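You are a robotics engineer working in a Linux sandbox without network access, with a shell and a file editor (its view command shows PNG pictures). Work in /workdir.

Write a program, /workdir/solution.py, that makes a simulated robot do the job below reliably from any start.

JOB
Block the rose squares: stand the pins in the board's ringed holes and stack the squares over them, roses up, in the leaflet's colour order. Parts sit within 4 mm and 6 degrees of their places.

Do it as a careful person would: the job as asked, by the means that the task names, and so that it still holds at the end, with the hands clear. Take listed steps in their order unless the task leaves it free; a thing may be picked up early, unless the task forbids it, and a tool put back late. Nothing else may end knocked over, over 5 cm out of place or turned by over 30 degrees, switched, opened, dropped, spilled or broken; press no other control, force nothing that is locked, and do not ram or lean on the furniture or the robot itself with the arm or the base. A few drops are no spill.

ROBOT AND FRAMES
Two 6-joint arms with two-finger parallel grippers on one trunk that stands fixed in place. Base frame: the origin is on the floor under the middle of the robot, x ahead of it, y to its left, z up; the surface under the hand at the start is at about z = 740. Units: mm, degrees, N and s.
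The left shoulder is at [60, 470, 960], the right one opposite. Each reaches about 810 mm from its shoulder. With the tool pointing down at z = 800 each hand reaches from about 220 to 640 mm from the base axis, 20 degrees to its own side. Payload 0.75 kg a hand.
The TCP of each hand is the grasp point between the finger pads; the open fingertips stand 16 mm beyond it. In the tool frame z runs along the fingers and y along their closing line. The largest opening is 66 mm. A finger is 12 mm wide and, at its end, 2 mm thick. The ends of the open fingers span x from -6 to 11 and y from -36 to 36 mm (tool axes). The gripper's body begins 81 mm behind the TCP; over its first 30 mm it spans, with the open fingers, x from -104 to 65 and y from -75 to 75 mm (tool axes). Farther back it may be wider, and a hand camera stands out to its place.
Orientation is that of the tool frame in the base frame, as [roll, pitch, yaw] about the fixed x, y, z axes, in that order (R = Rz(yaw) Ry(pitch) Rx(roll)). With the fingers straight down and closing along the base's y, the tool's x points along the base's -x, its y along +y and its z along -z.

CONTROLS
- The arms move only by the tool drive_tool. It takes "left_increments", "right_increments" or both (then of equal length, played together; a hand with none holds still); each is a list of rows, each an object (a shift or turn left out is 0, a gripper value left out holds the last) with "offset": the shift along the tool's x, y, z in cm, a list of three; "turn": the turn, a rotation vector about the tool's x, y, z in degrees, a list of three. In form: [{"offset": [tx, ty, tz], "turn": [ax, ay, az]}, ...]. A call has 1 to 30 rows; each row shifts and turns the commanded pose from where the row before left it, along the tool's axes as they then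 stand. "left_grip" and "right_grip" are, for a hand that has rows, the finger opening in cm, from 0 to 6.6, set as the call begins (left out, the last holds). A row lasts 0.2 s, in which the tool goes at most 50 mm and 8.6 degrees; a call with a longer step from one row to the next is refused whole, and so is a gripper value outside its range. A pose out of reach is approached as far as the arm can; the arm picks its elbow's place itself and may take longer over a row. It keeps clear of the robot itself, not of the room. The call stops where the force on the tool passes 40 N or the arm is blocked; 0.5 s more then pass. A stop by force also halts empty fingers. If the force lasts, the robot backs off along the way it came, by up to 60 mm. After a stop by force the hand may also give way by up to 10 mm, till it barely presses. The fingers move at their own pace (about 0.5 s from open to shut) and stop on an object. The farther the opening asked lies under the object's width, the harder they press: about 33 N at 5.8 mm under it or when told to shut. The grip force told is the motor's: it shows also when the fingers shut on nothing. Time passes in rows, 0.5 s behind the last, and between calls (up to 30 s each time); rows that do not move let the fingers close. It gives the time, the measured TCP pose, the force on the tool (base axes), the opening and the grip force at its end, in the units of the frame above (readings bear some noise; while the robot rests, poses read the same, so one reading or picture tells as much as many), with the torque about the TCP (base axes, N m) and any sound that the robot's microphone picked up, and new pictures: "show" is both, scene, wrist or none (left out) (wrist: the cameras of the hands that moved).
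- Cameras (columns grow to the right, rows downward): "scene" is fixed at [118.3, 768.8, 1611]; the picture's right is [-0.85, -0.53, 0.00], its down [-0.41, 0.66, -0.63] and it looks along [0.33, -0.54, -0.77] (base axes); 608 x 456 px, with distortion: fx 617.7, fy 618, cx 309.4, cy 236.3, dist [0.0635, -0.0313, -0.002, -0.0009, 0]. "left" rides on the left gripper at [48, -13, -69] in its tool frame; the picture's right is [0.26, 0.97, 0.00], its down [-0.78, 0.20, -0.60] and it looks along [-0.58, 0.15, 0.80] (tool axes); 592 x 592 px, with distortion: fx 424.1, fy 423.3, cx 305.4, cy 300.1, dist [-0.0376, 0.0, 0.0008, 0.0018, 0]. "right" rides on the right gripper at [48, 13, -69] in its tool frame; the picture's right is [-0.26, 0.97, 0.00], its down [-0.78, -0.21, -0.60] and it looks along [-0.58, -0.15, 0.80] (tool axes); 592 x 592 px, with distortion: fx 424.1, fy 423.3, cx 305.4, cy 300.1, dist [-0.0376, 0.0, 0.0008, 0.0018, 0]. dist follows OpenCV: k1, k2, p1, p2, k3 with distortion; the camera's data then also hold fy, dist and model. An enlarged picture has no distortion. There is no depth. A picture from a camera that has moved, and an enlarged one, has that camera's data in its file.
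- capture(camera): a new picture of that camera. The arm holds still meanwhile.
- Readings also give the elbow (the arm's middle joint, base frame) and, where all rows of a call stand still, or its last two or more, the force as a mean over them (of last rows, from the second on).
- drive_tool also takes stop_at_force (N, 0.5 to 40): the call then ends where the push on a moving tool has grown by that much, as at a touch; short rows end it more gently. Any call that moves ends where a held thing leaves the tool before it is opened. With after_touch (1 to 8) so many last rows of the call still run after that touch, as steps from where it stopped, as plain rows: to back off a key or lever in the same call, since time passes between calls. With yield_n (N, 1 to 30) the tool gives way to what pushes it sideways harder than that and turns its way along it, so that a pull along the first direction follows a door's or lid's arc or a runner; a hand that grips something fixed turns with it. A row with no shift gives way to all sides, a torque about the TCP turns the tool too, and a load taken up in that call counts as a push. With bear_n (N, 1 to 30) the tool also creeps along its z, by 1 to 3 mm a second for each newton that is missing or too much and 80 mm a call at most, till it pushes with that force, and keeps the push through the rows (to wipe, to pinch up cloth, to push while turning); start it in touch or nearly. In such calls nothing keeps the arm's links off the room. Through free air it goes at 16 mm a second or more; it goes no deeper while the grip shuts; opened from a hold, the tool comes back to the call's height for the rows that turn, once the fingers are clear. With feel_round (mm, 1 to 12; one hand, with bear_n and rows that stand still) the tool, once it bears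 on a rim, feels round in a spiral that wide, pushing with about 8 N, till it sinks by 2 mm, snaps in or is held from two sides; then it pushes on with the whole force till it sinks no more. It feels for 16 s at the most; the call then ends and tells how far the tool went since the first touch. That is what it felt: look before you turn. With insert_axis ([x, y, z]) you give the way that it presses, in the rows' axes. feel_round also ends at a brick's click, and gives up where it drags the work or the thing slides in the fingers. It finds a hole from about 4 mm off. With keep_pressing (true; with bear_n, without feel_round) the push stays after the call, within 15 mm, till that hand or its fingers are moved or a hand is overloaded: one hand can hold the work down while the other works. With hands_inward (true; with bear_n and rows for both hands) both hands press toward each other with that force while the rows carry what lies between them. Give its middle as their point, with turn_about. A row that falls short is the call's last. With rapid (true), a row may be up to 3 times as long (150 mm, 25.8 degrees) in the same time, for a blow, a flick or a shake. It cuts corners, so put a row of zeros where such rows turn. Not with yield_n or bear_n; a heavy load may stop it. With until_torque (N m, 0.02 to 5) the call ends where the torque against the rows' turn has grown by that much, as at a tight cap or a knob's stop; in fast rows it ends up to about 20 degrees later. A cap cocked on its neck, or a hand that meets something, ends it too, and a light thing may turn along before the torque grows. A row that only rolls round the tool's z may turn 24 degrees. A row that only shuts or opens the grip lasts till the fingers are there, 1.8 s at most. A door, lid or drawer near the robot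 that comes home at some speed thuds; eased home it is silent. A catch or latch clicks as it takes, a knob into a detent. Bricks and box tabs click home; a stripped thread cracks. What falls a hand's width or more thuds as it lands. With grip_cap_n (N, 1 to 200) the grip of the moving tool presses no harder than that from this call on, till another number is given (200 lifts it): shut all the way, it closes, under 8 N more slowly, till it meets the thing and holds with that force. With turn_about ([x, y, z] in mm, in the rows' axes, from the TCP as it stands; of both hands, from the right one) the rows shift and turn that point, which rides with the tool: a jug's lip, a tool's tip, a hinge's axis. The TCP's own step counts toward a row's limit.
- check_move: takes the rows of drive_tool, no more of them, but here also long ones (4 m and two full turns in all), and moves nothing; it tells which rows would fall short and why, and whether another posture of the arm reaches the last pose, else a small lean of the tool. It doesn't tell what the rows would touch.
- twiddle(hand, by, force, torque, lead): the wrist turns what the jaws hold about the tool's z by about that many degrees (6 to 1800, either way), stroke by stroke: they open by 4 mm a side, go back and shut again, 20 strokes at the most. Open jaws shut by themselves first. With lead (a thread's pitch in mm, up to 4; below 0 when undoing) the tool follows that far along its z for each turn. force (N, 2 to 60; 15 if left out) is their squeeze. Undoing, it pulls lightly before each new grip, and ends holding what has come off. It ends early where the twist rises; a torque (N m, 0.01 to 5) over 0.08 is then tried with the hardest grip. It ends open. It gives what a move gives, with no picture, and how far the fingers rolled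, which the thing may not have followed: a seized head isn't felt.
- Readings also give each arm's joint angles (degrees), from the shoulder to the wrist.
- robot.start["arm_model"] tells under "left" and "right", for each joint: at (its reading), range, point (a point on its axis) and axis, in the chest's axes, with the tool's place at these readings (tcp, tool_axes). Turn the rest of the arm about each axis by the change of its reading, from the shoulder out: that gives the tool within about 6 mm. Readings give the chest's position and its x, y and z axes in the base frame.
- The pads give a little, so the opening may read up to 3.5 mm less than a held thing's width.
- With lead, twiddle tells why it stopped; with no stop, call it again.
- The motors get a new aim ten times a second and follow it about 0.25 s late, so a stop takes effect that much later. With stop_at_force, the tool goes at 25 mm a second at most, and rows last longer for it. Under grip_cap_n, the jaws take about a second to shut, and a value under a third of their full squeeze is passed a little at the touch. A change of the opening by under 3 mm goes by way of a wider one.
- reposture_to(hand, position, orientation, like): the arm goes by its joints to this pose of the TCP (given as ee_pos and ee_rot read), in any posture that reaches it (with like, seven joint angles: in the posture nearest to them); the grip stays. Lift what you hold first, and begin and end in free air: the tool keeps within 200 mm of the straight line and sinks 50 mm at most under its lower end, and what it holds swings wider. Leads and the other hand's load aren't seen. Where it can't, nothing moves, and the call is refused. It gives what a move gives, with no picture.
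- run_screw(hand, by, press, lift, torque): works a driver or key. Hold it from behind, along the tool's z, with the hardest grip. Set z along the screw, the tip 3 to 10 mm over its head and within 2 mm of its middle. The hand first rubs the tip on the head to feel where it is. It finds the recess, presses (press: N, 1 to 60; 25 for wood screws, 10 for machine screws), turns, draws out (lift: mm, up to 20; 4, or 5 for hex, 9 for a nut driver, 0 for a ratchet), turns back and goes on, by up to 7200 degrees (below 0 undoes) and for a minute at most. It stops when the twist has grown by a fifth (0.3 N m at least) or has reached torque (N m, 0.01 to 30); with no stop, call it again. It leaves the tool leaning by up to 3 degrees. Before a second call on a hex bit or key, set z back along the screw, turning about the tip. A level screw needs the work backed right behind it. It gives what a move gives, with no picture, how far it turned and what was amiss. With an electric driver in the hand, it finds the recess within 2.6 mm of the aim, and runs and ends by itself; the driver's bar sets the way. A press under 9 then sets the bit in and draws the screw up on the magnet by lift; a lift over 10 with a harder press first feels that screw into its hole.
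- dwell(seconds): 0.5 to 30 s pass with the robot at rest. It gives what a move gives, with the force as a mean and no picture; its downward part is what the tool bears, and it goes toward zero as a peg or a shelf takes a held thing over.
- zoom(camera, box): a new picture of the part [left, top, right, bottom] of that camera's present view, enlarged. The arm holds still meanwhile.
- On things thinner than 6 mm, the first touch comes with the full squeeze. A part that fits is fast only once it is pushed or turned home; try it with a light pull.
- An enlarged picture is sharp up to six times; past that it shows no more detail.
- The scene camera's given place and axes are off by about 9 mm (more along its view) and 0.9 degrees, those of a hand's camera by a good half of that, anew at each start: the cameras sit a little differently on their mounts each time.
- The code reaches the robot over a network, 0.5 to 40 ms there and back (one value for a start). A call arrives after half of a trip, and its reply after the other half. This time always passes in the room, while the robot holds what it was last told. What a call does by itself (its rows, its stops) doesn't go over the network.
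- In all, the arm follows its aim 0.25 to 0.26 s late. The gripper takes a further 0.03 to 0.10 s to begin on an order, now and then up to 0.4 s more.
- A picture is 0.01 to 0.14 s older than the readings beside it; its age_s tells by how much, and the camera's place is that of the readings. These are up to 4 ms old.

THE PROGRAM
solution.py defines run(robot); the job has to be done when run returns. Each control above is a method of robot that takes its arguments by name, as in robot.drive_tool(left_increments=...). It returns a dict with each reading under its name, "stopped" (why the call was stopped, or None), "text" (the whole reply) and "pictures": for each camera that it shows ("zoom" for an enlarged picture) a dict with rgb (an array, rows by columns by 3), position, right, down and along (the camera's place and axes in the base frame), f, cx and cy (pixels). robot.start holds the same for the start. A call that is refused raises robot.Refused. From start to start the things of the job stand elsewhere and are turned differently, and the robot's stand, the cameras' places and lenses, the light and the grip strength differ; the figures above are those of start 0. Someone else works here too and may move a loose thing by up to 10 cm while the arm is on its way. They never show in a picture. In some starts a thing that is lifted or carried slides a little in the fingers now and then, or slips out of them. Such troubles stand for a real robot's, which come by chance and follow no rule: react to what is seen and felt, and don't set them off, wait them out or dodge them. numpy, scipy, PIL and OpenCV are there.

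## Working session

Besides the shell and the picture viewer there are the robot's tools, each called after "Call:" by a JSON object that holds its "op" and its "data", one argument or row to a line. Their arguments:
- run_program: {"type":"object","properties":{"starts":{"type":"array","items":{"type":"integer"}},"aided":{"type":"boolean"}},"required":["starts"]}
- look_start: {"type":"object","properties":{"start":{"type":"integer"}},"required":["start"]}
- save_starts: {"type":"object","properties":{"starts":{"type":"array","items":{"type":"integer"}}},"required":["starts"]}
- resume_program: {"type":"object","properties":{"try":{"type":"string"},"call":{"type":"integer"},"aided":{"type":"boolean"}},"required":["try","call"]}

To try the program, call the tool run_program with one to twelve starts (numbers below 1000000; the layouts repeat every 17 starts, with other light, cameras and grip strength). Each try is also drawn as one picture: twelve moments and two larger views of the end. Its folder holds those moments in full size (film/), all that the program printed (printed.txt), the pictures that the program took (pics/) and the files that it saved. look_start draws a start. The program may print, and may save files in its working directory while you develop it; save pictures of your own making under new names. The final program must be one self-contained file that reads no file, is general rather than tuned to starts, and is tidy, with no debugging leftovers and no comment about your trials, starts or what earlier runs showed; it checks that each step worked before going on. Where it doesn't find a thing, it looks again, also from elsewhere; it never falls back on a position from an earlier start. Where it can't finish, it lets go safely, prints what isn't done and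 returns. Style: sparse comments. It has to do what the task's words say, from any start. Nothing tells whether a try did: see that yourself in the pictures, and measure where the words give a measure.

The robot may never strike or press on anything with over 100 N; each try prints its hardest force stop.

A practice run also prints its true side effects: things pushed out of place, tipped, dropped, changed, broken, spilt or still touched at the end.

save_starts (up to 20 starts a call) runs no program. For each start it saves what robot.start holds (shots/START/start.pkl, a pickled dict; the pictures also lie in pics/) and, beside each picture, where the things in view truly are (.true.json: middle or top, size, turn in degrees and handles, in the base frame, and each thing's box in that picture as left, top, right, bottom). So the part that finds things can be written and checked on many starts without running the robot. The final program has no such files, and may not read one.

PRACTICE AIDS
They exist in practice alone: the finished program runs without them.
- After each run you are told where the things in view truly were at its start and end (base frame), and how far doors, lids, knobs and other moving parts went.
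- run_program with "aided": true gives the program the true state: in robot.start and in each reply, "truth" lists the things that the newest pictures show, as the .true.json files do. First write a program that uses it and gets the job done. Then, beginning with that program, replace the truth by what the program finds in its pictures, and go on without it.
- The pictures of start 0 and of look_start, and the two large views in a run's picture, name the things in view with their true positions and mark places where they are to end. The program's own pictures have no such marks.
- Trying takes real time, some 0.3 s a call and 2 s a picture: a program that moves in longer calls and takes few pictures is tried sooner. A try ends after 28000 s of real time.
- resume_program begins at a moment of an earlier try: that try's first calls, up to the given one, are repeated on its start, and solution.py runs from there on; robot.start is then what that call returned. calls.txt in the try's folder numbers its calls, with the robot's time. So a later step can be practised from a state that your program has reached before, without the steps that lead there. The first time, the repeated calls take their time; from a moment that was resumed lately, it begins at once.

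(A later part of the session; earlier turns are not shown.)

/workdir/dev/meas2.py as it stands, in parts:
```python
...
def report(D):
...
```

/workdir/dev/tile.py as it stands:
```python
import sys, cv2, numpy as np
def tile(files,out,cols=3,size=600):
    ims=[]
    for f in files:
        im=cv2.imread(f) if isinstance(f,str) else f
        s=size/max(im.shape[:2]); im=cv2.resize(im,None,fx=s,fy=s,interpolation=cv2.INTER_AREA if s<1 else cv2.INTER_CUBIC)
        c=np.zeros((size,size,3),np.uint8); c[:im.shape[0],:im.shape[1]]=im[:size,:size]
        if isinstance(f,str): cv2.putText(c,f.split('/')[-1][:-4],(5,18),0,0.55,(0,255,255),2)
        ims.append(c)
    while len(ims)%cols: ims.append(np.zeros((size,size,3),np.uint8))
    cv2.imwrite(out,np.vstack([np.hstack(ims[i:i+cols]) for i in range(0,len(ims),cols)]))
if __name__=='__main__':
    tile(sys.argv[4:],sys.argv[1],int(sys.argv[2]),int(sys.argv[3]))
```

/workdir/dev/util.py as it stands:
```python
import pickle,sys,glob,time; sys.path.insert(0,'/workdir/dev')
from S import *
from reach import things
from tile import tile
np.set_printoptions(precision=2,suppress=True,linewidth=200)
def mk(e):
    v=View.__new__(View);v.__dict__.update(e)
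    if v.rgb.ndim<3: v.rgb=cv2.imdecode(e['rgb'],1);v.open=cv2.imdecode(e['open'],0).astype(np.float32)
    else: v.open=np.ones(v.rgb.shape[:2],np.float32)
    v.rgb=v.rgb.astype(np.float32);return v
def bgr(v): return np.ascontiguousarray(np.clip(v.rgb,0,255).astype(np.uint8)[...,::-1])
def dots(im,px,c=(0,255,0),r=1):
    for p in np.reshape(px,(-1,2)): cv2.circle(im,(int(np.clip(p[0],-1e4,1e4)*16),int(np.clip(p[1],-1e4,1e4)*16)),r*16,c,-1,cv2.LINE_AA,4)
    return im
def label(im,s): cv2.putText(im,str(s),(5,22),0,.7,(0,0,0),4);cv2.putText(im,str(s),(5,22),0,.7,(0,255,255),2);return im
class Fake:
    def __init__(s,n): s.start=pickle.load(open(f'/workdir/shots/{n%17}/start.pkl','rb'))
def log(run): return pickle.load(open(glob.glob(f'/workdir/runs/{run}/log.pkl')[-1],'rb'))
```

Call:
{"op": "run_program", "data": {
  "starts": [125,142,159,134,151,168,103,104,105,109,116,119]
}}

```text
start 125: the program ran to its end; ended at 1018 s after 832 calls; force stops 0; side effects: none; picture: runs/049_start125/film.png
truly, at the start (base frame, mm): blocking board middle [634.0, 97.0, 752.0], turned -88.0 degrees; blocking pin middle [388.0, 89.0, 789.0], turned -87.0 degrees; blocking pin middle [424.0, 90.0, 789.0], turned -87.0 degrees; blocking pin middle [390.0, 49.0, 789.0], turned -87.0 degrees; blocking pin middle [426.0, 50.0, 789.0], turned -87.0 degrees; large rose square middle [456.0, 240.0, 747.0], turned -29.0 degrees; large rose square middle [648.0, -191.0, 747.0], turned -19.0 degrees; large rose square middle [680.0, 309.0, 747.0], turned -18.0 degrees; large rose square middle [436.0, -146.0, 747.0], turned -1.0 degrees; blocking pin middle [392.0, 9.0, 789.0], turned -87.0 degrees; blocking pin middle [428.0, 11.0, 789.0], turned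 -87.0 degrees; blocking pin middle [394.0, -31.0, 789.0], turned -87.0 degrees; blocking pin middle [430.0, -29.0, 789.0], turned -87.0 degrees; small rose square middle [435.0, -336.0, 747.0], turned -147.0 degrees; small rose square middle [591.0, 450.0, 747.0], turned -174.0 degrees; small rose square middle [609.0, -338.0, 747.0], turned 92.0 degrees
truly, at the end (base frame, mm): blocking board middle [604.0, 120.0, 752.0], turned -87.0 degrees; blocking pin middle [562.0, 148.0, 790.0], turned -72.0 degrees; blocking pin middle [642.0, 151.0, 789.0], turned -70.0 degrees; blocking pin middle [639.0, 231.0, 789.0], turned -63.0 degrees; blocking pin middle [559.0, 228.0, 789.0], turned -67.0 degrees; large rose square middle [601.0, 189.0, 772.0], turned 3.0 degrees; large rose square middle [600.0, 190.0, 787.0], turned 3.0 degrees; large rose square middle [601.0, 190.0, 802.0], turned 3.0 degrees; large rose square middle [601.0, 190.0, 817.0], turned 2.0 degrees; blocking pin middle [628.0, 31.0, 789.0], turned -73.0 degrees; blocking pin middle [625.0, 91.0, 789.0], turned -76.0 degrees; blocking pin middle [568.0, 28.0, 789.0], turned -79.0 degrees; blocking pin middle [565.0, 88.0, 789.0], turned -76.0 degrees; small rose square middle [596.0, 59.0, 772.0], turned -87.0 degrees; small rose square middle [596.0, 59.0, 787.0], turned 93.0 degrees; small rose square middle [595.0, 60.0, 802.0], turned -178.0 degrees
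Trying again, as the green square is not where it was.
Done: the pins stand in the ringed holes and the squares are stacked over them.

start 142: the program ran to its end; ended at 1056 s after 847 calls; force stops 0; side effects: none; picture: runs/049_start142/film.png
truly, at the start (base frame, mm): blocking board middle [634.0, 97.0, 752.0], turned -88.0 degrees; blocking pin middle [388.0, 89.0, 789.0], turned -87.0 degrees; blocking pin middle [424.0, 90.0, 789.0], turned -87.0 degrees; blocking pin middle [390.0, 49.0, 789.0], turned -87.0 degrees; blocking pin middle [426.0, 50.0, 789.0], turned -87.0 degrees; large rose square middle [456.0, 240.0, 747.0], turned -29.0 degrees; large rose square middle [648.0, -191.0, 747.0], turned -19.0 degrees; large rose square middle [680.0, 309.0, 747.0], turned -18.0 degrees; large rose square middle [436.0, -146.0, 747.0], turned -1.0 degrees; blocking pin middle [392.0, 9.0, 789.0], turned -87.0 degrees; blocking pin middle [428.0, 11.0, 789.0], turned -87.0 degrees; blocking pin middle [394.0, -31.0, 789.0], turned -87.0 degrees; blocking pin middle [430.0, -29.0, 789.0], turned -87.0 degrees; small rose square middle [435.0, -336.0, 747.0], turned -147.0 degrees; small rose square middle [591.0, 450.0, 747.0], turned -174.0 degrees; small rose square middle [609.0, -338.0, 747.0], turned 92.0 degrees
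truly, at the end (base frame, mm): blocking board middle [603.0, 119.0, 752.0], turned -87.0 degrees; blocking pin middle [562.0, 147.0, 790.0], turned -73.0 degrees; blocking pin middle [642.0, 151.0, 789.0], turned -72.0 degrees; blocking pin middle [638.0, 231.0, 789.0], turned -65.0 degrees; blocking pin middle [558.0, 227.0, 789.0], turned -67.0 degrees; large rose square middle [600.0, 189.0, 772.0], turned 3.0 degrees; large rose square middle [600.0, 190.0, 787.0], turned 3.0 degrees; large rose square middle [598.0, 189.0, 802.0], turned 3.0 degrees; large rose square middle [600.0, 188.0, 817.0], turned 3.0 degrees; blocking pin middle [628.0, 30.0, 789.0], turned -73.0 degrees; blocking pin middle [625.0, 90.0, 789.0], turned -76.0 degrees; blocking pin middle [568.0, 27.0, 789.0], turned -72.0 degrees; blocking pin middle [565.0, 87.0, 789.0], turned -78.0 degrees; small rose square middle [594.0, 58.0, 772.0], turned -87.0 degrees; small rose square middle [594.0, 58.0, 787.0], turned 93.0 degrees; small rose square middle [595.0, 59.0, 802.0], turned 93.0 degrees
Done: the pins stand in the ringed holes and the squares are stacked over them.

start 159: the program ran to its end; ended at 1029 s after 828 calls; force stops 0; side effects: none; picture: runs/049_start159/film.png
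truly, at the start (base frame, mm): blocking board middle [633.0, 98.0, 752.0], turned -88.0 degrees; blocking pin middle [388.0, 89.0, 789.0], turned -87.0 degrees; blocking pin middle [424.0, 91.0, 789.0], turned -87.0 degrees; blocking pin middle [390.0, 49.0, 789.0], turned -87.0 degrees; blocking pin middle [426.0, 51.0, 789.0], turned -87.0 degrees; large rose square middle [456.0, 240.0, 747.0], turned -29.0 degrees; large rose square middle [648.0, -191.0, 747.0], turned -19.0 degrees; large rose square middle [680.0, 309.0, 747.0], turned -18.0 degrees; large rose square middle [436.0, -146.0, 747.0], turned -1.0 degrees; blocking pin middle [392.0, 9.0, 789.0], turned -87.0 degrees; blocking pin middle [428.0, 11.0, 789.0], turned -87.0 degrees; blocking pin middle [394.0, -31.0, 789.0], turned -87.0 degrees; blocking pin middle [430.0, -29.0, 789.0], turned -87.0 degrees; small rose square middle [435.0, -336.0, 747.0], turned -147.0 degrees; small rose square middle [591.0, 451.0, 747.0], turned -174.0 degrees; small rose square middle [609.0, -338.0, 747.0], turned 92.0 degrees
truly, at the end (base frame, mm): blocking board middle [604.0, 118.0, 752.0], turned -88.0 degrees; blocking pin middle [562.0, 145.0, 790.0], turned -73.0 degrees; blocking pin middle [643.0, 149.0, 789.0], turned -71.0 degrees; blocking pin middle [639.0, 229.0, 790.0], turned -66.0 degrees; blocking pin middle [560.0, 226.0, 789.0], turned -73.0 degrees; large rose square middle [602.0, 187.0, 772.0], turned 2.0 degrees; large rose square middle [601.0, 189.0, 787.0], turned 2.0 degrees; large rose square middle [601.0, 187.0, 802.0], turned 1.0 degrees; large rose square middle [601.0, 188.0, 817.0], turned 2.0 degrees; blocking pin middle [627.0, 28.0, 789.0], turned -74.0 degrees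; blocking pin middle [625.0, 88.0, 789.0], turned -75.0 degrees; blocking pin middle [566.0, 28.0, 790.0], turned -73.0 degrees; blocking pin middle [565.0, 87.0, 789.0], turned -94.0 degrees; small rose square middle [595.0, 58.0, 772.0], turned -88.0 degrees; small rose square middle [595.0, 58.0, 787.0], turned -178.0 degrees; small rose square middle [595.0, 57.0, 802.0], turned -178.0 degrees
Done: the pins stand in the ringed holes and the squares are stacked over them.

start 134: the program ran to its end; ended at 1074 s after 859 calls; force stops 0; side effects: none; picture: runs/049_start134/film.png
truly, at the start (base frame, mm): blocking board middle [644.0, 103.0, 752.0], turned -99.0 degrees; blocking pin middle [413.0, 171.0, 789.0], turned -86.0 degrees; blocking pin middle [449.0, 174.0, 789.0], turned -86.0 degrees; blocking pin middle [416.0, 132.0, 789.0], turned -86.0 degrees; blocking pin middle [452.0, 134.0, 789.0], turned -86.0 degrees; large rose square middle [461.0, 291.0, 747.0], turned -109.0 degrees; large rose square middle [667.0, -132.0, 747.0], turned -116.0 degrees; large rose square middle [654.0, 342.0, 747.0], turned -157.0 degrees; large rose square middle [487.0, -124.0, 747.0], turned 20.0 degrees; blocking pin middle [419.0, 92.0, 789.0], turned -86.0 degrees; blocking pin middle [455.0, 94.0, 789.0], turned -86.0 degrees; blocking pin middle [422.0, 52.0, 789.0], turned -86.0 degrees; blocking pin middle [458.0, 54.0, 789.0], turned -86.0 degrees; small rose square middle [428.0, -266.0, 747.0], turned -59.0 degrees; small rose square middle [494.0, 479.0, 747.0], turned 84.0 degrees; small rose square middle [625.0, -292.0, 747.0], turned 5.0 degrees
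truly, at the end (base frame, mm): blocking board middle [623.0, 119.0, 752.0], turned -95.0 degrees; blocking pin middle [585.0, 153.0, 789.0], turned -80.0 degrees; blocking pin middle [665.0, 145.0, 789.0], turned -76.0 degrees; blocking pin middle [672.0, 225.0, 789.0], turned -66.0 degrees; blocking pin middle [592.0, 232.0, 789.0], turned -69.0 degrees; large rose square middle [629.0, 189.0, 772.0], turned -95.0 degrees; large rose square middle [629.0, 189.0, 787.0], turned -95.0 degrees; large rose square middle [628.0, 188.0, 802.0], turned 175.0 degrees; large rose square middle [629.0, 188.0, 817.0], turned -5.0 degrees; blocking pin middle [635.0, 29.0, 790.0], turned -80.0 degrees; blocking pin middle [639.0, 88.0, 790.0], turned -76.0 degrees; blocking pin middle [575.0, 33.0, 789.0], turned -81.0 degrees; blocking pin middle [580.0, 93.0, 789.0], turned -77.0 degrees; small rose square middle [608.0, 62.0, 772.0], turned -95.0 degrees; small rose square middle [607.0, 61.0, 787.0], turned 85.0 degrees; small rose square middle [607.0, 62.0, 802.0], turned -5.0 degrees
Done: the pins stand in the ringed holes and the squares are stacked over them.

start 151: the program ran to its end; ended at 1151 s after 928 calls; force stops 0; side effects: none; picture: runs/049_start151/film.png
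truly, at the start (base frame, mm): blocking board middle [644.0, 103.0, 752.0], turned -99.0 degrees; blocking pin middle [413.0, 171.0, 789.0], turned -86.0 degrees; blocking pin middle [449.0, 174.0, 789.0], turned -86.0 degrees; blocking pin middle [416.0, 132.0, 789.0], turned -86.0 degrees; blocking pin middle [452.0, 134.0, 789.0], turned -86.0 degrees; large rose square middle [461.0, 291.0, 747.0], turned -109.0 degrees; large rose square middle [667.0, -132.0, 747.0], turned -116.0 degrees; large rose square middle [654.0, 342.0, 747.0], turned -157.0 degrees; large rose square middle [487.0, -124.0, 747.0], turned 20.0 degrees; blocking pin middle [419.0, 92.0, 789.0], turned -86.0 degrees; blocking pin middle [455.0, 94.0, 789.0], turned -86.0 degrees; blocking pin middle [422.0, 52.0, 789.0], turned -86.0 degrees; blocking pin middle [458.0, 54.0, 789.0], turned -86.0 degrees; small rose square middle [428.0, -266.0, 747.0], turned -59.0 degrees; small rose square middle [494.0, 479.0, 747.0], turned 84.0 degrees; small rose square middle [625.0, -292.0, 747.0], turned 5.0 degrees
truly, at the end (base frame, mm): blocking board middle [628.0, 117.0, 752.0], turned -96.0 degrees; blocking pin middle [591.0, 151.0, 790.0], turned -82.0 degrees; blocking pin middle [670.0, 143.0, 790.0], turned -75.0 degrees; blocking pin middle [679.0, 222.0, 790.0], turned -65.0 degrees; blocking pin middle [600.0, 231.0, 789.0], turned -69.0 degrees; large rose square middle [635.0, 187.0, 772.0], turned -96.0 degrees; large rose square middle [636.0, 187.0, 787.0], turned -96.0 degrees; large rose square middle [636.0, 187.0, 802.0], turned 173.0 degrees; large rose square middle [635.0, 187.0, 817.0], turned -6.0 degrees; blocking pin middle [638.0, 27.0, 790.0], turned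 -81.0 degrees; blocking pin middle [644.0, 86.0, 789.0], turned -82.0 degrees; blocking pin middle [578.0, 33.0, 790.0], turned -85.0 degrees; blocking pin middle [584.0, 93.0, 789.0], turned -82.0 degrees; small rose square middle [609.0, 59.0, 772.0], turned -6.0 degrees; small rose square middle [611.0, 60.0, 787.0], turned 84.0 degrees; small rose square middle [611.0, 60.0, 802.0], turned 84.0 degrees
Trying again, as the purple square is not where it was.
Done: the pins stand in the ringed holes and the squares are stacked over them.

start 168: the program ran to its end; ended at 1135 s after 910 calls; force stops 0; side effects: none; picture: runs/049_start168/film.png
truly, at the start (base frame, mm): blocking board middle [644.0, 103.0, 752.0], turned -99.0 degrees; blocking pin middle [413.0, 171.0, 789.0], turned -86.0 degrees; blocking pin middle [449.0, 174.0, 789.0], turned -86.0 degrees; blocking pin middle [416.0, 132.0, 789.0], turned -86.0 degrees; blocking pin middle [452.0, 134.0, 789.0], turned -86.0 degrees; large rose square middle [461.0, 291.0, 747.0], turned -109.0 degrees; large rose square middle [667.0, -132.0, 747.0], turned -116.0 degrees; large rose square middle [654.0, 342.0, 747.0], turned -157.0 degrees; large rose square middle [487.0, -124.0, 747.0], turned 20.0 degrees; blocking pin middle [419.0, 92.0, 789.0], turned -86.0 degrees; blocking pin middle [455.0, 94.0, 789.0], turned -86.0 degrees; blocking pin middle [422.0, 52.0, 789.0], turned -86.0 degrees; blocking pin middle [458.0, 54.0, 789.0], turned -86.0 degrees; small rose square middle [428.0, -266.0, 747.0], turned -59.0 degrees; small rose square middle [494.0, 479.0, 747.0], turned 84.0 degrees; small rose square middle [625.0, -292.0, 747.0], turned 5.0 degrees
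truly, at the end (base frame, mm): blocking board middle [625.0, 118.0, 752.0], turned -95.0 degrees; blocking pin middle [587.0, 152.0, 789.0], turned -80.0 degrees; blocking pin middle [667.0, 145.0, 789.0], turned -76.0 degrees; blocking pin middle [673.0, 225.0, 790.0], turned -66.0 degrees; blocking pin middle [594.0, 231.0, 789.0], turned -69.0 degrees; large rose square middle [630.0, 189.0, 772.0], turned -95.0 degrees; large rose square middle [631.0, 189.0, 787.0], turned -95.0 degrees; large rose square middle [629.0, 189.0, 802.0], turned 175.0 degrees; large rose square middle [630.0, 189.0, 817.0], turned -5.0 degrees; blocking pin middle [636.0, 28.0, 789.0], turned -80.0 degrees; blocking pin middle [641.0, 88.0, 789.0], turned -79.0 degrees; blocking pin middle [576.0, 33.0, 789.0], turned -81.0 degrees; blocking pin middle [581.0, 93.0, 789.0], turned -79.0 degrees; small rose square middle [608.0, 60.0, 772.0], turned -5.0 degrees; small rose square middle [609.0, 60.0, 787.0], turned 85.0 degrees; small rose square middle [608.0, 61.0, 802.0], turned -5.0 degrees
Done: the pins stand in the ringed holes and the squares are stacked over them.

start 103: the program ran to its end; ended at 1014 s after 818 calls; force stops 0; side effects: none; picture: runs/049_start103/film.png
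truly, at the start (base frame, mm): blocking board middle [571.0, 190.0, 752.0], turned -85.0 degrees; blocking pin middle [367.0, 350.0, 789.0], turned -100.0 degrees; blocking pin middle [402.0, 344.0, 789.0], turned -100.0 degrees; blocking pin middle [359.0, 311.0, 789.0], turned -100.0 degrees; blocking pin middle [395.0, 304.0, 789.0], turned -100.0 degrees; large rose square middle [394.0, 464.0, 747.0], turned 98.0 degrees; large rose square middle [529.0, -19.0, 747.0], turned -171.0 degrees; large rose square middle [629.0, 443.0, 747.0], turned -76.0 degrees; large rose square middle [392.0, -2.0, 747.0], turned 71.0 degrees; blocking pin middle [352.0, 271.0, 789.0], turned -100.0 degrees; blocking pin middle [387.0, 265.0, 789.0], turned -100.0 degrees; blocking pin middle [345.0, 232.0, 789.0], turned -100.0 degrees; blocking pin middle [380.0, 226.0, 789.0], turned -100.0 degrees; small rose square middle [438.0, -166.0, 747.0], turned 121.0 degrees; small rose square middle [552.0, 599.0, 747.0], turned 36.0 degrees; small rose square middle [665.0, -163.0, 747.0], turned 90.0 degrees
truly, at the end (base frame, mm): blocking board middle [571.0, 191.0, 752.0], turned -85.0 degrees; blocking pin middle [607.0, 224.0, 790.0], turned -100.0 degrees; blocking pin middle [521.0, 297.0, 790.0], turned -100.0 degrees; blocking pin middle [601.0, 303.0, 789.0], turned -100.0 degrees; large rose square middle [564.0, 260.0, 772.0], turned 5.0 degrees; large rose square middle [564.0, 261.0, 787.0], turned -175.0 degrees; large rose square middle [565.0, 259.0, 802.0], turned -85.0 degrees; large rose square middle [564.0, 260.0, 817.0], turned 95.0 degrees; blocking pin middle [527.0, 218.0, 789.0], turned -100.0 degrees; blocking pin middle [537.0, 97.0, 790.0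], turned -107.0 degrees; blocking pin middle [592.0, 163.0, 790.0], turned -100.0 degrees; blocking pin middle [532.0, 157.0, 790.0], turned -100.0 degrees; small rose square middle [565.0, 131.0, 772.0], turned 95.0 degrees; small rose square middle [564.0, 130.0, 787.0], turned 5.0 degrees; small rose square middle [564.0, 130.0, 802.0], turned 95.0 degrees; mobile spiral middle [419.0, -480.0, 754.0], turned -90.0 degrees
Trying again, as the teal square slipped out of the fingers.
Done: the pins stand in the ringed holes and the squares are stacked over them.

start 104: the program ran to its end; ended at 960 s after 789 calls; force stops 0; side effects: none; picture: runs/049_start104/film.png
truly, at the start (base frame, mm): blocking board middle [528.0, 112.0, 752.0], turned -88.0 degrees; blocking pin middle [362.0, 175.0, 789.0], turned -88.0 degrees; blocking pin middle [398.0, 177.0, 789.0], turned -88.0 degrees; blocking pin middle [364.0, 135.0, 789.0], turned -88.0 degrees; blocking pin middle [400.0, 137.0, 789.0], turned -88.0 degrees; large rose square middle [336.0, 302.0, 747.0], turned -105.0 degrees; large rose square middle [519.0, -113.0, 747.0], turned -70.0 degrees; large rose square middle [504.0, 350.0, 747.0], turned -89.0 degrees; large rose square middle [332.0, -147.0, 747.0], turned 38.0 degrees; blocking pin middle [366.0, 95.0, 789.0], turned -88.0 degrees; blocking pin middle [401.0, 97.0, 789.0], turned -88.0 degrees; blocking pin middle [367.0, 55.0, 789.0], turned -88.0 degrees; blocking pin middle [403.0, 57.0, 789.0], turned -88.0 degrees; small rose square middle [400.0, -299.0, 747.0], turned -82.0 degrees; small rose square middle [374.0, 440.0, 747.0], turned -137.0 degrees; small rose square middle [525.0, -274.0, 747.0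], turned -55.0 degrees
truly, at the end (base frame, mm): blocking board middle [528.0, 113.0, 752.0], turned -88.0 degrees; blocking pin middle [565.0, 145.0, 790.0], turned -76.0 degrees; blocking pin middle [562.0, 225.0, 789.0], turned -72.0 degrees; blocking pin middle [487.0, 141.0, 789.0], turned -80.0 degrees; blocking pin middle [483.0, 222.0, 790.0], turned -73.0 degrees; large rose square middle [525.0, 182.0, 772.0], turned -88.0 degrees; large rose square middle [524.0, 182.0, 787.0], turned 2.0 degrees; large rose square middle [524.0, 183.0, 802.0], turned -88.0 degrees; large rose square middle [525.0, 183.0, 817.0], turned 92.0 degrees; blocking pin middle [548.0, 83.0, 790.0], turned -79.0 degrees; blocking pin middle [491.0, 21.0, 789.0], turned -85.0 degrees; blocking pin middle [488.0, 81.0, 790.0], turned -81.0 degrees; small rose square middle [519.0, 51.0, 772.0], turned 2.0 degrees; small rose square middle [520.0, 53.0, 787.0], turned -178.0 degrees; small rose square middle [520.0, 51.0, 802.0], turned 2.0 degrees; mobile spiral middle [369.0, -448.0, 754.0], turned -90.0 degrees
Done: the pins stand in the ringed holes and the squares are stacked over them.

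start 105: the program ran to its end; ended at 1081 s after 867 calls; force stops 0; side effects: none; picture: runs/049_start105/film.png
truly, at the start (base frame, mm): blocking board middle [535.0, 111.0, 752.0], turned -74.0 degrees; blocking pin middle [310.0, 141.0, 789.0], turned -78.0 degrees; blocking pin middle [346.0, 148.0, 789.0], turned -78.0 degrees; blocking pin middle [319.0, 102.0, 789.0], turned -78.0 degrees; blocking pin middle [354.0, 109.0, 789.0], turned -78.0 degrees; large rose square middle [357.0, 358.0, 747.0], turned -75.0 degrees; large rose square middle [610.0, -121.0, 747.0], turned -173.0 degrees; large rose square middle [559.0, 349.0, 747.0], turned 18.0 degrees; large rose square middle [388.0, -119.0, 747.0], turned 97.0 degrees; blocking pin middle [327.0, 63.0, 789.0], turned -78.0 degrees; blocking pin middle [362.0, 70.0, 789.0], turned -78.0 degrees; blocking pin middle [335.0, 24.0, 789.0], turned -78.0 degrees; blocking pin middle [370.0, 31.0, 789.0], turned -78.0 degrees; small rose square middle [360.0, -263.0, 747.0], turned -164.0 degrees; small rose square middle [446.0, 506.0, 747.0], turned 27.0 degrees; small rose square middle [519.0, -283.0, 747.0], turned 72.0 degrees
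truly, at the end (base frame, mm): blocking board middle [535.0, 111.0, 752.0], turned -74.0 degrees; blocking pin middle [565.0, 151.0, 789.0], turned -53.0 degrees; blocking pin middle [488.0, 128.0, 789.0], turned -69.0 degrees; blocking pin middle [543.0, 227.0, 789.0], turned -43.0 degrees; blocking pin middle [466.0, 205.0, 789.0], turned -60.0 degrees; large rose square middle [515.0, 178.0, 772.0], turned -74.0 degrees; large rose square middle [516.0, 177.0, 787.0], turned -164.0 degrees; large rose square middle [515.0, 178.0, 802.0], turned 16.0 degrees; large rose square middle [515.0, 178.0, 817.0], turned 106.0 degrees; blocking pin middle [579.0, 30.0, 789.0], turned -59.0 degrees; blocking pin middle [521.0, 13.0, 789.0], turned -62.0 degrees; blocking pin middle [561.0, 88.0, 790.0], turned -57.0 degrees; small rose square middle [542.0, 50.0, 772.0], turned -164.0 degrees; small rose square middle [541.0, 50.0, 787.0], turned -74.0 degrees; small rose square middle [542.0, 51.0, 802.0], turned 106.0 degrees; mobile spiral middle [369.0, -448.0, 754.0], turned -90.0 degrees
Done: the pins stand in the ringed holes and the squares are stacked over them.

start 109: the program ran to its end; ended at 960 s after 798 calls; force stops 0; side effects: none; picture: runs/049_start109/film.png
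truly, at the start (base frame, mm): blocking board middle [498.0, 195.0, 752.0], turned 81.0 degrees; blocking pin middle [322.0, 230.0, 789.0], turned -96.0 degrees; blocking pin middle [358.0, 227.0, 789.0], turned -96.0 degrees; blocking pin middle [318.0, 190.0, 789.0], turned -96.0 degrees; blocking pin middle [354.0, 187.0, 789.0], turned -96.0 degrees; large rose square middle [318.0, 447.0, 747.0], turned -70.0 degrees; large rose square middle [490.0, -31.0, 747.0], turned 13.0 degrees; large rose square middle [554.0, 424.0, 747.0], turned 87.0 degrees; large rose square middle [360.0, -93.0, 747.0], turned 88.0 degrees; blocking pin middle [314.0, 151.0, 789.0], turned -96.0 degrees; blocking pin middle [350.0, 147.0, 789.0], turned -96.0 degrees; blocking pin middle [310.0, 111.0, 789.0], turned -96.0 degrees; blocking pin middle [346.0, 107.0, 789.0], turned -96.0 degrees; small rose square middle [382.0, -232.0, 747.0], turned -173.0 degrees; small rose square middle [442.0, 510.0, 747.0], turned -95.0 degrees; small rose square middle [598.0, -206.0, 747.0], turned -71.0 degrees
truly, at the end (base frame, mm): blocking board middle [498.0, 195.0, 752.0], turned 81.0 degrees; blocking pin middle [520.0, 82.0, 790.0], turned -87.0 degrees; blocking pin middle [442.0, 93.0, 789.0], turned -93.0 degrees; blocking pin middle [532.0, 161.0, 789.0], turned -83.0 degrees; blocking pin middle [542.0, 219.0, 790.0], turned -74.0 degrees; large rose square middle [487.0, 126.0, 772.0], turned -99.0 degrees; large rose square middle [487.0, 126.0, 787.0], turned -9.0 degrees; large rose square middle [487.0, 126.0, 802.0], turned 81.0 degrees; large rose square middle [486.0, 126.0, 817.0], turned 81.0 degrees; blocking pin middle [453.0, 172.0, 790.0], turned -84.0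 degrees; blocking pin middle [551.0, 278.0, 790.0], turned -68.0 degrees; blocking pin middle [483.0, 228.0, 789.0], turned -73.0 degrees; blocking pin middle [492.0, 287.0, 789.0], turned -66.0 degrees; small rose square middle [517.0, 254.0, 772.0], turned -99.0 degrees; small rose square middle [517.0, 253.0, 787.0], turned -99.0 degrees; small rose square middle [516.0, 253.0, 802.0], turned -8.0 degrees
Done: the pins stand in the ringed holes and the squares are stacked over them.

start 116: the program ran to its end; ended at 1009 s after 836 calls; force stops 0; side effects: none; picture: runs/049_start116/film.png
truly, at the start (base frame, mm): blocking board middle [581.0, 112.0, 752.0], turned -88.0 degrees; blocking pin middle [381.0, 174.0, 789.0], turned -78.0 degrees; blocking pin middle [416.0, 181.0, 789.0], turned -78.0 degrees; blocking pin middle [389.0, 135.0, 789.0], turned -78.0 degrees; blocking pin middle [425.0, 142.0, 789.0], turned -78.0 degrees; large rose square middle [403.0, 306.0, 747.0], turned 89.0 degrees; large rose square middle [578.0, -94.0, 747.0], turned -88.0 degrees; large rose square middle [600.0, 346.0, 747.0], turned -164.0 degrees; large rose square middle [427.0, -107.0, 747.0], turned 52.0 degrees; blocking pin middle [398.0, 96.0, 789.0], turned -78.0 degrees; blocking pin middle [433.0, 103.0, 789.0], turned -78.0 degrees; blocking pin middle [406.0, 57.0, 789.0], turned -78.0 degrees; blocking pin middle [441.0, 64.0, 789.0], turned -78.0 degrees; small rose square middle [401.0, -258.0, 747.0], turned -144.0 degrees; small rose square middle [453.0, 448.0, 747.0], turned -1.0 degrees; small rose square middle [604.0, -277.0, 747.0], turned 60.0 degrees
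truly, at the end (base frame, mm): blocking board middle [581.0, 112.0, 752.0], turned -88.0 degrees; blocking pin middle [619.0, 143.0, 790.0], turned -72.0 degrees; blocking pin middle [616.0, 224.0, 790.0], turned -64.0 degrees; blocking pin middle [539.0, 142.0, 790.0], turned -70.0 degrees; blocking pin middle [536.0, 221.0, 790.0], turned -73.0 degrees; large rose square middle [578.0, 181.0, 772.0], turned 92.0 degrees; large rose square middle [578.0, 182.0, 787.0], turned -88.0 degrees; large rose square middle [577.0, 182.0, 802.0], turned -178.0 degrees; large rose square middle [579.0, 182.0, 817.0], turned 92.0 degrees; blocking pin middle [604.0, 23.0, 790.0], turned -69.0 degrees; blocking pin middle [601.0, 84.0, 789.0], turned -72.0 degrees; blocking pin middle [545.0, 21.0, 789.0], turned -61.0 degrees; blocking pin middle [543.0, 81.0, 789.0], turned -70.0 degrees; small rose square middle [574.0, 52.0, 772.0], turned -88.0 degrees; small rose square middle [572.0, 51.0, 787.0], turned -88.0 degrees; small rose square middle [572.0, 52.0, 802.0], turned 93.0 degrees
Trying again, as the teal square is not where it was.
Done: the pins stand in the ringed holes and the squares are stacked over them.

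start 119: the program ran to its end; ended at 968 s after 787 calls; force stops 0; side effects: none; picture: runs/049_start119/film.png
truly, at the start (base frame, mm): blocking board middle [524.0, 151.0, 752.0], turned 179.0 degrees; blocking pin middle [304.0, 206.0, 789.0], turned -97.0 degrees; blocking pin middle [339.0, 201.0, 789.0], turned -97.0 degrees; blocking pin middle [299.0, 166.0, 789.0], turned -97.0 degrees; blocking pin middle [334.0, 161.0, 789.0], turned -97.0 degrees; large rose square middle [357.0, 409.0, 747.0], turned 87.0 degrees; large rose square middle [515.0, -69.0, 747.0], turned 151.0 degrees; large rose square middle [552.0, 332.0, 747.0], turned -145.0 degrees; large rose square middle [333.0, -56.0, 747.0], turned -85.0 degrees; blocking pin middle [293.0, 126.0, 789.0], turned -97.0 degrees; blocking pin middle [329.0, 122.0, 789.0], turned -97.0 degrees; blocking pin middle [288.0, 87.0, 789.0], turned -97.0 degrees; blocking pin middle [324.0, 82.0, 789.0], turned -97.0 degrees; small rose square middle [352.0, -235.0, 747.0], turned 138.0 degrees; small rose square middle [638.0, 495.0, 747.0], turned 133.0 degrees; small rose square middle [609.0, -226.0, 747.0], turned 118.0 degrees
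truly, at the end (base frame, mm): blocking board middle [524.0, 151.0, 752.0], turned 179.0 degrees; blocking pin middle [633.0, 109.0, 790.0], turned -81.0 degrees; blocking pin middle [553.0, 111.0, 790.0], turned -85.0 degrees; blocking pin middle [635.0, 189.0, 789.0], turned -72.0 degrees; blocking pin middle [553.0, 191.0, 790.0], turned -76.0 degrees; large rose square middle [593.0, 150.0, 772.0], turned -1.0 degrees; large rose square middle [593.0, 150.0, 787.0], turned 179.0 degrees; large rose square middle [593.0, 151.0, 802.0], turned 179.0 degrees; large rose square middle [592.0, 150.0, 817.0], turned -89.0 degrees; blocking pin middle [493.0, 132.0, 789.0], turned -81.0 degrees; blocking pin middle [495.0, 192.0, 789.0], turned -76.0 degrees; blocking pin middle [433.0, 133.0, 789.0], turned -84.0 degrees; blocking pin middle [435.0, 193.0, 789.0], turned -77.0 degrees; small rose square middle [462.0, 163.0, 772.0], turned -91.0 degrees; small rose square middle [464.0, 163.0, 787.0], turned 89.0 degrees; small rose square middle [463.0, 161.0, 802.0], turned 179.0 degrees
Done: the pins stand in the ringed holes and the squares are stacked over them.
```

```bash
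cd /workdir; cat dev/meas2.py | head -40; echo; cat dev/ends.py; echo; cat dev/ends2.py
```

```text
import numpy as np
D={77:((486,145,-90),[(486,215,90),(485,215,-90),(486,215,90),(486,215,-89)],[(476,85,-90),(476,85,0),(476,86,-180)],[(526,175),(525,255),(446,175),(445,254),(507,55),(506,115),(447,54),(446,115)]),
78:((536,219,-81),[(526,286,-82),(525,288,9),(524,288,-171),(526,288,8)],[(534,159,-82),(534,159,-172),(534,158,8)],[(570,255),(559,334),(491,243),(479,322),(560,192),(510,124),(501,183)]),
79:((511,106,-100),[(522,175,80),(523,174,-100),(522,174,80),(524,175,-10)],[(491,48,-100),(491,49,170),(491,48,170)],[(555,128),(569,207),(476,143),(490,221),(516,14),(526,73),(456,24),(466,83)]),
80:((523,161,-91),[(523,232,-91),(523,231,-91),(523,231,-91),(524,232,-91)],[(511,101,-90),(512,101,90),(512,102,-90)],[(563,191),(564,271),(484,191),(484,271),(543,131),(483,131)]),
81:((538,150,-90),[(538,220,-180),(538,221,0),(538,219,90),(537,220,90)],[(526,89,-90),(527,90,90),(527,90,0)],[(578,180),(578,260),(498,179),(498,260),(558,60),(558,120),(498,59),(498,120)]),
86:((571,190,-85),[(564,259,95),(564,260,-175),(565,259,-85),(564,261,95)],[(565,129,-176),(564,129,5),(564,129,-175)],[(608,224),(522,297),(602,303),(593,162),(528,217),(538,98),(598,103),(533,157)]),
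87:((528,112,-88),[(525,182,-88),(526,182,2),(524,182,-88),(524,182,92)],[(519,52,2),(519,52,-178),(520,52,2)],[(566,145),(563,225),(487,141),(482,222),(549,83),(491,21),(489,81)]),
88:((535,111,-74),[(515,178,-74),(515,177,-164),(514,179,16),(515,178,106)],[(541,50,-74),(541,51,-74),(541,51,107)],[(565,151),(488,129),(543,228),(466,205),(579,30),(563,88),(505,71)]),
89:((581,177,-84),[(573,247,-84),(574,248,-84),(574,247,-84),(573,247,-84)],[(577,117,-84),(576,116,-174),(577,117,96)],[(618,211),(610,291),(538,203),(530,283),(550,84),(544,143)]),
90:((587,150,-96),[(594,220,174),(593,220,-6),(593,220,-97),(594,221,84)],[(569,92,-6),(569,90,174),(569,92,-96)],[(630,175),(638,255),(550,184),(559,264),(596,58),(543,124)]),
91:((613,110,-87),[(607,178,3),(609,180,3),(609,180,3),(608,180,3)],[(604,50,-87),(605,50,93),(603,50,-177)],[(571,138),(651,142),(647,222),(567,218),(633,82),(576,20),(574,78)]),
100:((634,111,-97),[(642,180,173),(642,181,-97),(642,180,173),(642,181,83)],[(615,53,-7),(616,54,83),(615,53,83)],[(597,146),(677,136),(687,215),(608,225),(642,20),(649,79),(590,86)])}
H=np.array([(-70+a,b) for a in(-40,40) for b in(-40,40)]+[(60+a,-10+b) for a in(-30,30) for b in(-30,30)])
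def report(D):
  A=[]
  for s,(b,L,S,P) in D.items():
    a=np.radians(b[2]);M=np.array([[np.cos(a),-np.sin(a)],[np.sin(a),np.cos(a)]]);o=[]
    for Q,c in((L,(-70,0)),(S,(60,-10))):
        for q in Q:
            e=np.array(q[:2])-b[:2]-M@c;A.append(e);o.append('%.1f/%d'%(np.linalg.norm(e),(q[2]-b[2]+45)%90-45))
    print(s,*o,'| pins',len(P),'max %.1f'%max(np.linalg.norm(H@M.T+b[:2]-p,axis=1).min() for p in P))
  A=np.array(A);print(A.mean(0),A.std(0),np.linalg.norm(A,axis=1).max())
if __name__=='__main__': report(D)

import sys,glob,cv2,numpy as np
sys.path.insert(0,'/workdir/dev')
from tile import tile
ims=[]
for d in sorted(glob.glob('/workdir/runs/%s_start*'%sys.argv[1]),key=lambda d:int(d.split('start')[1])):
    f=sorted(glob.glob(d+'/pics/*left*.png')+glob.glob(d+'/pics/*left*.jpg'),key=lambda f:int(f.split('/')[-1].split('_')[0]))[-1]
    im=cv2.imread(f)[:430];cv2.putText(im,d.split('_')[-1],(5,22),0,.7,(0,0,0),4);cv2.putText(im,d.split('_')[-1],(5,22),0,.7,(0,255,255),2);ims.append(im)
while len(ims)%3: ims.append(ims[0]*0)
cv2.imwrite('/workdir/dev/t.png',np.vstack([np.hstack(ims[i:i+3]) for i in range(0,len(ims),3)]))

from util import *
import json
Q=leaflet_order();ims=[]
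for d in sorted(glob.glob('/workdir/runs/%s_start*'%sys.argv[1]),key=lambda d:int(d.split('start')[1])):
    F=sorted(glob.glob(d+'/pics/*left*.png'),key=lambda f:int(f.split('/')[-1].split('_')[0]))[::-1];pick=F[0]
    for f in F[1:30]:
        v=View.__new__(View);v.rgb=cv2.imread(f)[:300,150:450,::-1].astype(np.float32)
        g,b=[(Q[k].likeness(v)>0).mean() for k in (5,1)]
        if .08<g<.3 and b>.003: pick=f;break
    ims.append(label(cv2.imread(pick)[:360,40:560].copy(),d.split('_')[-1]))
while len(ims)%3: ims.append(ims[0]*0)
cv2.imwrite('/workdir/dev/t.png',np.vstack([np.hstack(ims[i:i+3]) for i in range(0,len(ims),3)]))
```

```bash
cd /workdir; python3 dev/ends.py 049; cp dev/t.png dev/t1.png; cd dev; python3 ends2.py 049; cp t.png t2.png; ls ../runs/049_start103 ../runs/049_start103/film
```

```text
../runs/049_start103:
calls.txt
film
film.png
pics
printed.txt
solution.py

../runs/049_start103/film:
00_0s.png
01_38s.png
02_84s.png
03_120s.png
04_168s.png
05_234s.png
06_360s.png
07_492s.png
08_608s.png
09_711s.png
10_875s.png
11_1014s.png
```

```bash
cd /workdir/dev; cat > meas4.py <<'E'
from meas2 import report
report({
125:((604,120,-87),[(601,189,3),(600,190,3),(601,190,3),(601,190,2)],[(596,59,-87),(596,59,93),(595,60,-178)],[(562,148),(642,151),(639,231),(559,228),(628,31),(625,91),(568,28),(565,88)]),
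142:((603,119,-87),[(600,189,3),(600,190,3),(598,189,3),(600,188,3)],[(594,58,-87),(594,58,93),(595,59,93)],[(562,147),(642,151),(638,231),(558,227),(628,30),(625,90),(568,27),(565,87)]),
159:((604,118,-88),[(602,187,2),(601,189,2),(601,187,1),(601,188,2)],[(595,58,-88),(595,58,-178),(595,57,-178)],[(562,145),(643,149),(639,229),(560,226),(627,28),(625,88),(566,28),(565,87)]),
134:((623,119,-95),[(629,189,-95),(629,189,-95),(628,188,175),(629,188,-5)],[(608,62,-95),(607,61,85),(607,62,-5)],[(585,153),(665,145),(672,225),(592,232),(635,29),(639,88),(575,33),(580,93)]),
151:((628,117,-96),[(635,187,-96),(636,187,-96),(636,187,173),(635,187,-6)],[(609,59,-6),(611,60,84),(611,60,84)],[(591,151),(670,143),(679,222),(600,231),(638,27),(644,86),(578,33),(584,93)]),
168:((625,118,-95),[(630,189,-95),(631,189,-95),(629,189,175),(630,189,-5)],[(608,60,-5),(609,60,85),(608,61,-5)],[(587,152),(667,145),(673,225),(594,231),(636,28),(641,88),(576,33),(581,93)]),
103:((571,191,-85),[(564,260,5),(564,261,-175),(565,259,-85),(564,260,95)],[(565,131,95),(564,130,5),(564,130,95)],[(607,224),(521,297),(601,303),(527,218),(537,97),(592,163),(532,157)]),
104:((528,113,-88),[(525,182,-88),(524,182,2),(524,183,-88),(525,183,92)],[(519,51,2),(520,53,-178),(520,51,2)],[(565,145),(562,225),(487,141),(483,222),(548,83),(491,21),(488,81)]),
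105:((535,111,-74),[(515,178,-74),(516,177,-164),(515,178,16),(515,178,106)],[(542,50,-164),(541,50,-74),(542,51,106)],[(565,151),(488,128),(543,227),(466,205),(579,30),(521,13),(561,88)]),
109:((498,195,81),[(487,126,-99),(487,126,-9),(487,126,81),(486,126,81)],[(517,254,-99),(517,253,-99),(516,253,-8)],[(520,82),(442,93),(532,161),(542,219),(453,172),(551,278),(483,228),(492,287)]),
116:((581,112,-88),[(578,181,92),(578,182,-88),(577,182,-178),(579,182,92)],[(574,52,-88),(572,51,-88),(572,52,93)],[(619,143),(616,224),(539,142),(536,221),(604,23),(601,84),(545,21),(543,81)]),
119:((524,151,179),[(593,150,-1),(593,150,179),(593,151,179),(592,150,-89)],[(462,163,-91),(464,163,89),(463,161,179)],[(633,109),(553,111),(635,189),(553,191),(493,132),(495,192),(433,133),(435,193)]),
})
E
python3 meas4.py
```

```text
125 1.1/0 0.3/0 0.7/0 0.7/-1 1.3/0 1.3/0 2.2/-1 | pins 8 max 1.2
142 0.7/0 1.3/0 1.3/0 1.1/0 2.2/0 2.2/0 1.2/0 | pins 8 max 0.8
159 1.1/0 1.2/0 1.1/-1 0.6/0 1.1/0 1.1/0 1.3/0 | pins 8 max 1.9
134 0.3/0 0.3/0 1.3/0 0.7/0 1.9/0 1.2/0 2.1/0 | pins 8 max 1.5
151 0.5/0 0.8/0 0.8/-1 0.5/0 2.9/0 1.8/0 1.8/0 | pins 8 max 2.0
168 1.7/0 1.3/0 2.5/0 1.7/0 2.0/0 1.2/0 2.6/0 | pins 8 max 2.1
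103 1.2/0 0.9/0 1.7/0 1.2/0 1.4/0 2.3/0 2.3/0 | pins 7 max 2.2
104 1.1/0 1.8/0 1.6/0 0.6/0 2.0/0 0.3/0 1.7/0 | pins 7 max 2.2
105 0.8/0 1.3/0 0.8/0 0.8/0 0.6/0 1.1/0 0.4/0 | pins 7 max 1.5
109 0.1/0 0.1/0 0.1/0 1.1/0 1.3/0 0.4/0 1.3/1 | pins 8 max 2.1
116 1.1/0 0.6/0 1.6/0 0.4/0 1.0/0 1.3/0 1.1/1 | pins 8 max 1.7
119 1.0/0 1.0/0 1.6/0 2.0/2 2.4/0 1.0/0 1.6/0 | pins 8 max 1.8
[-0.70201444  0.10751739] [0.8340365  0.82805978] 2.8526144389142005
```

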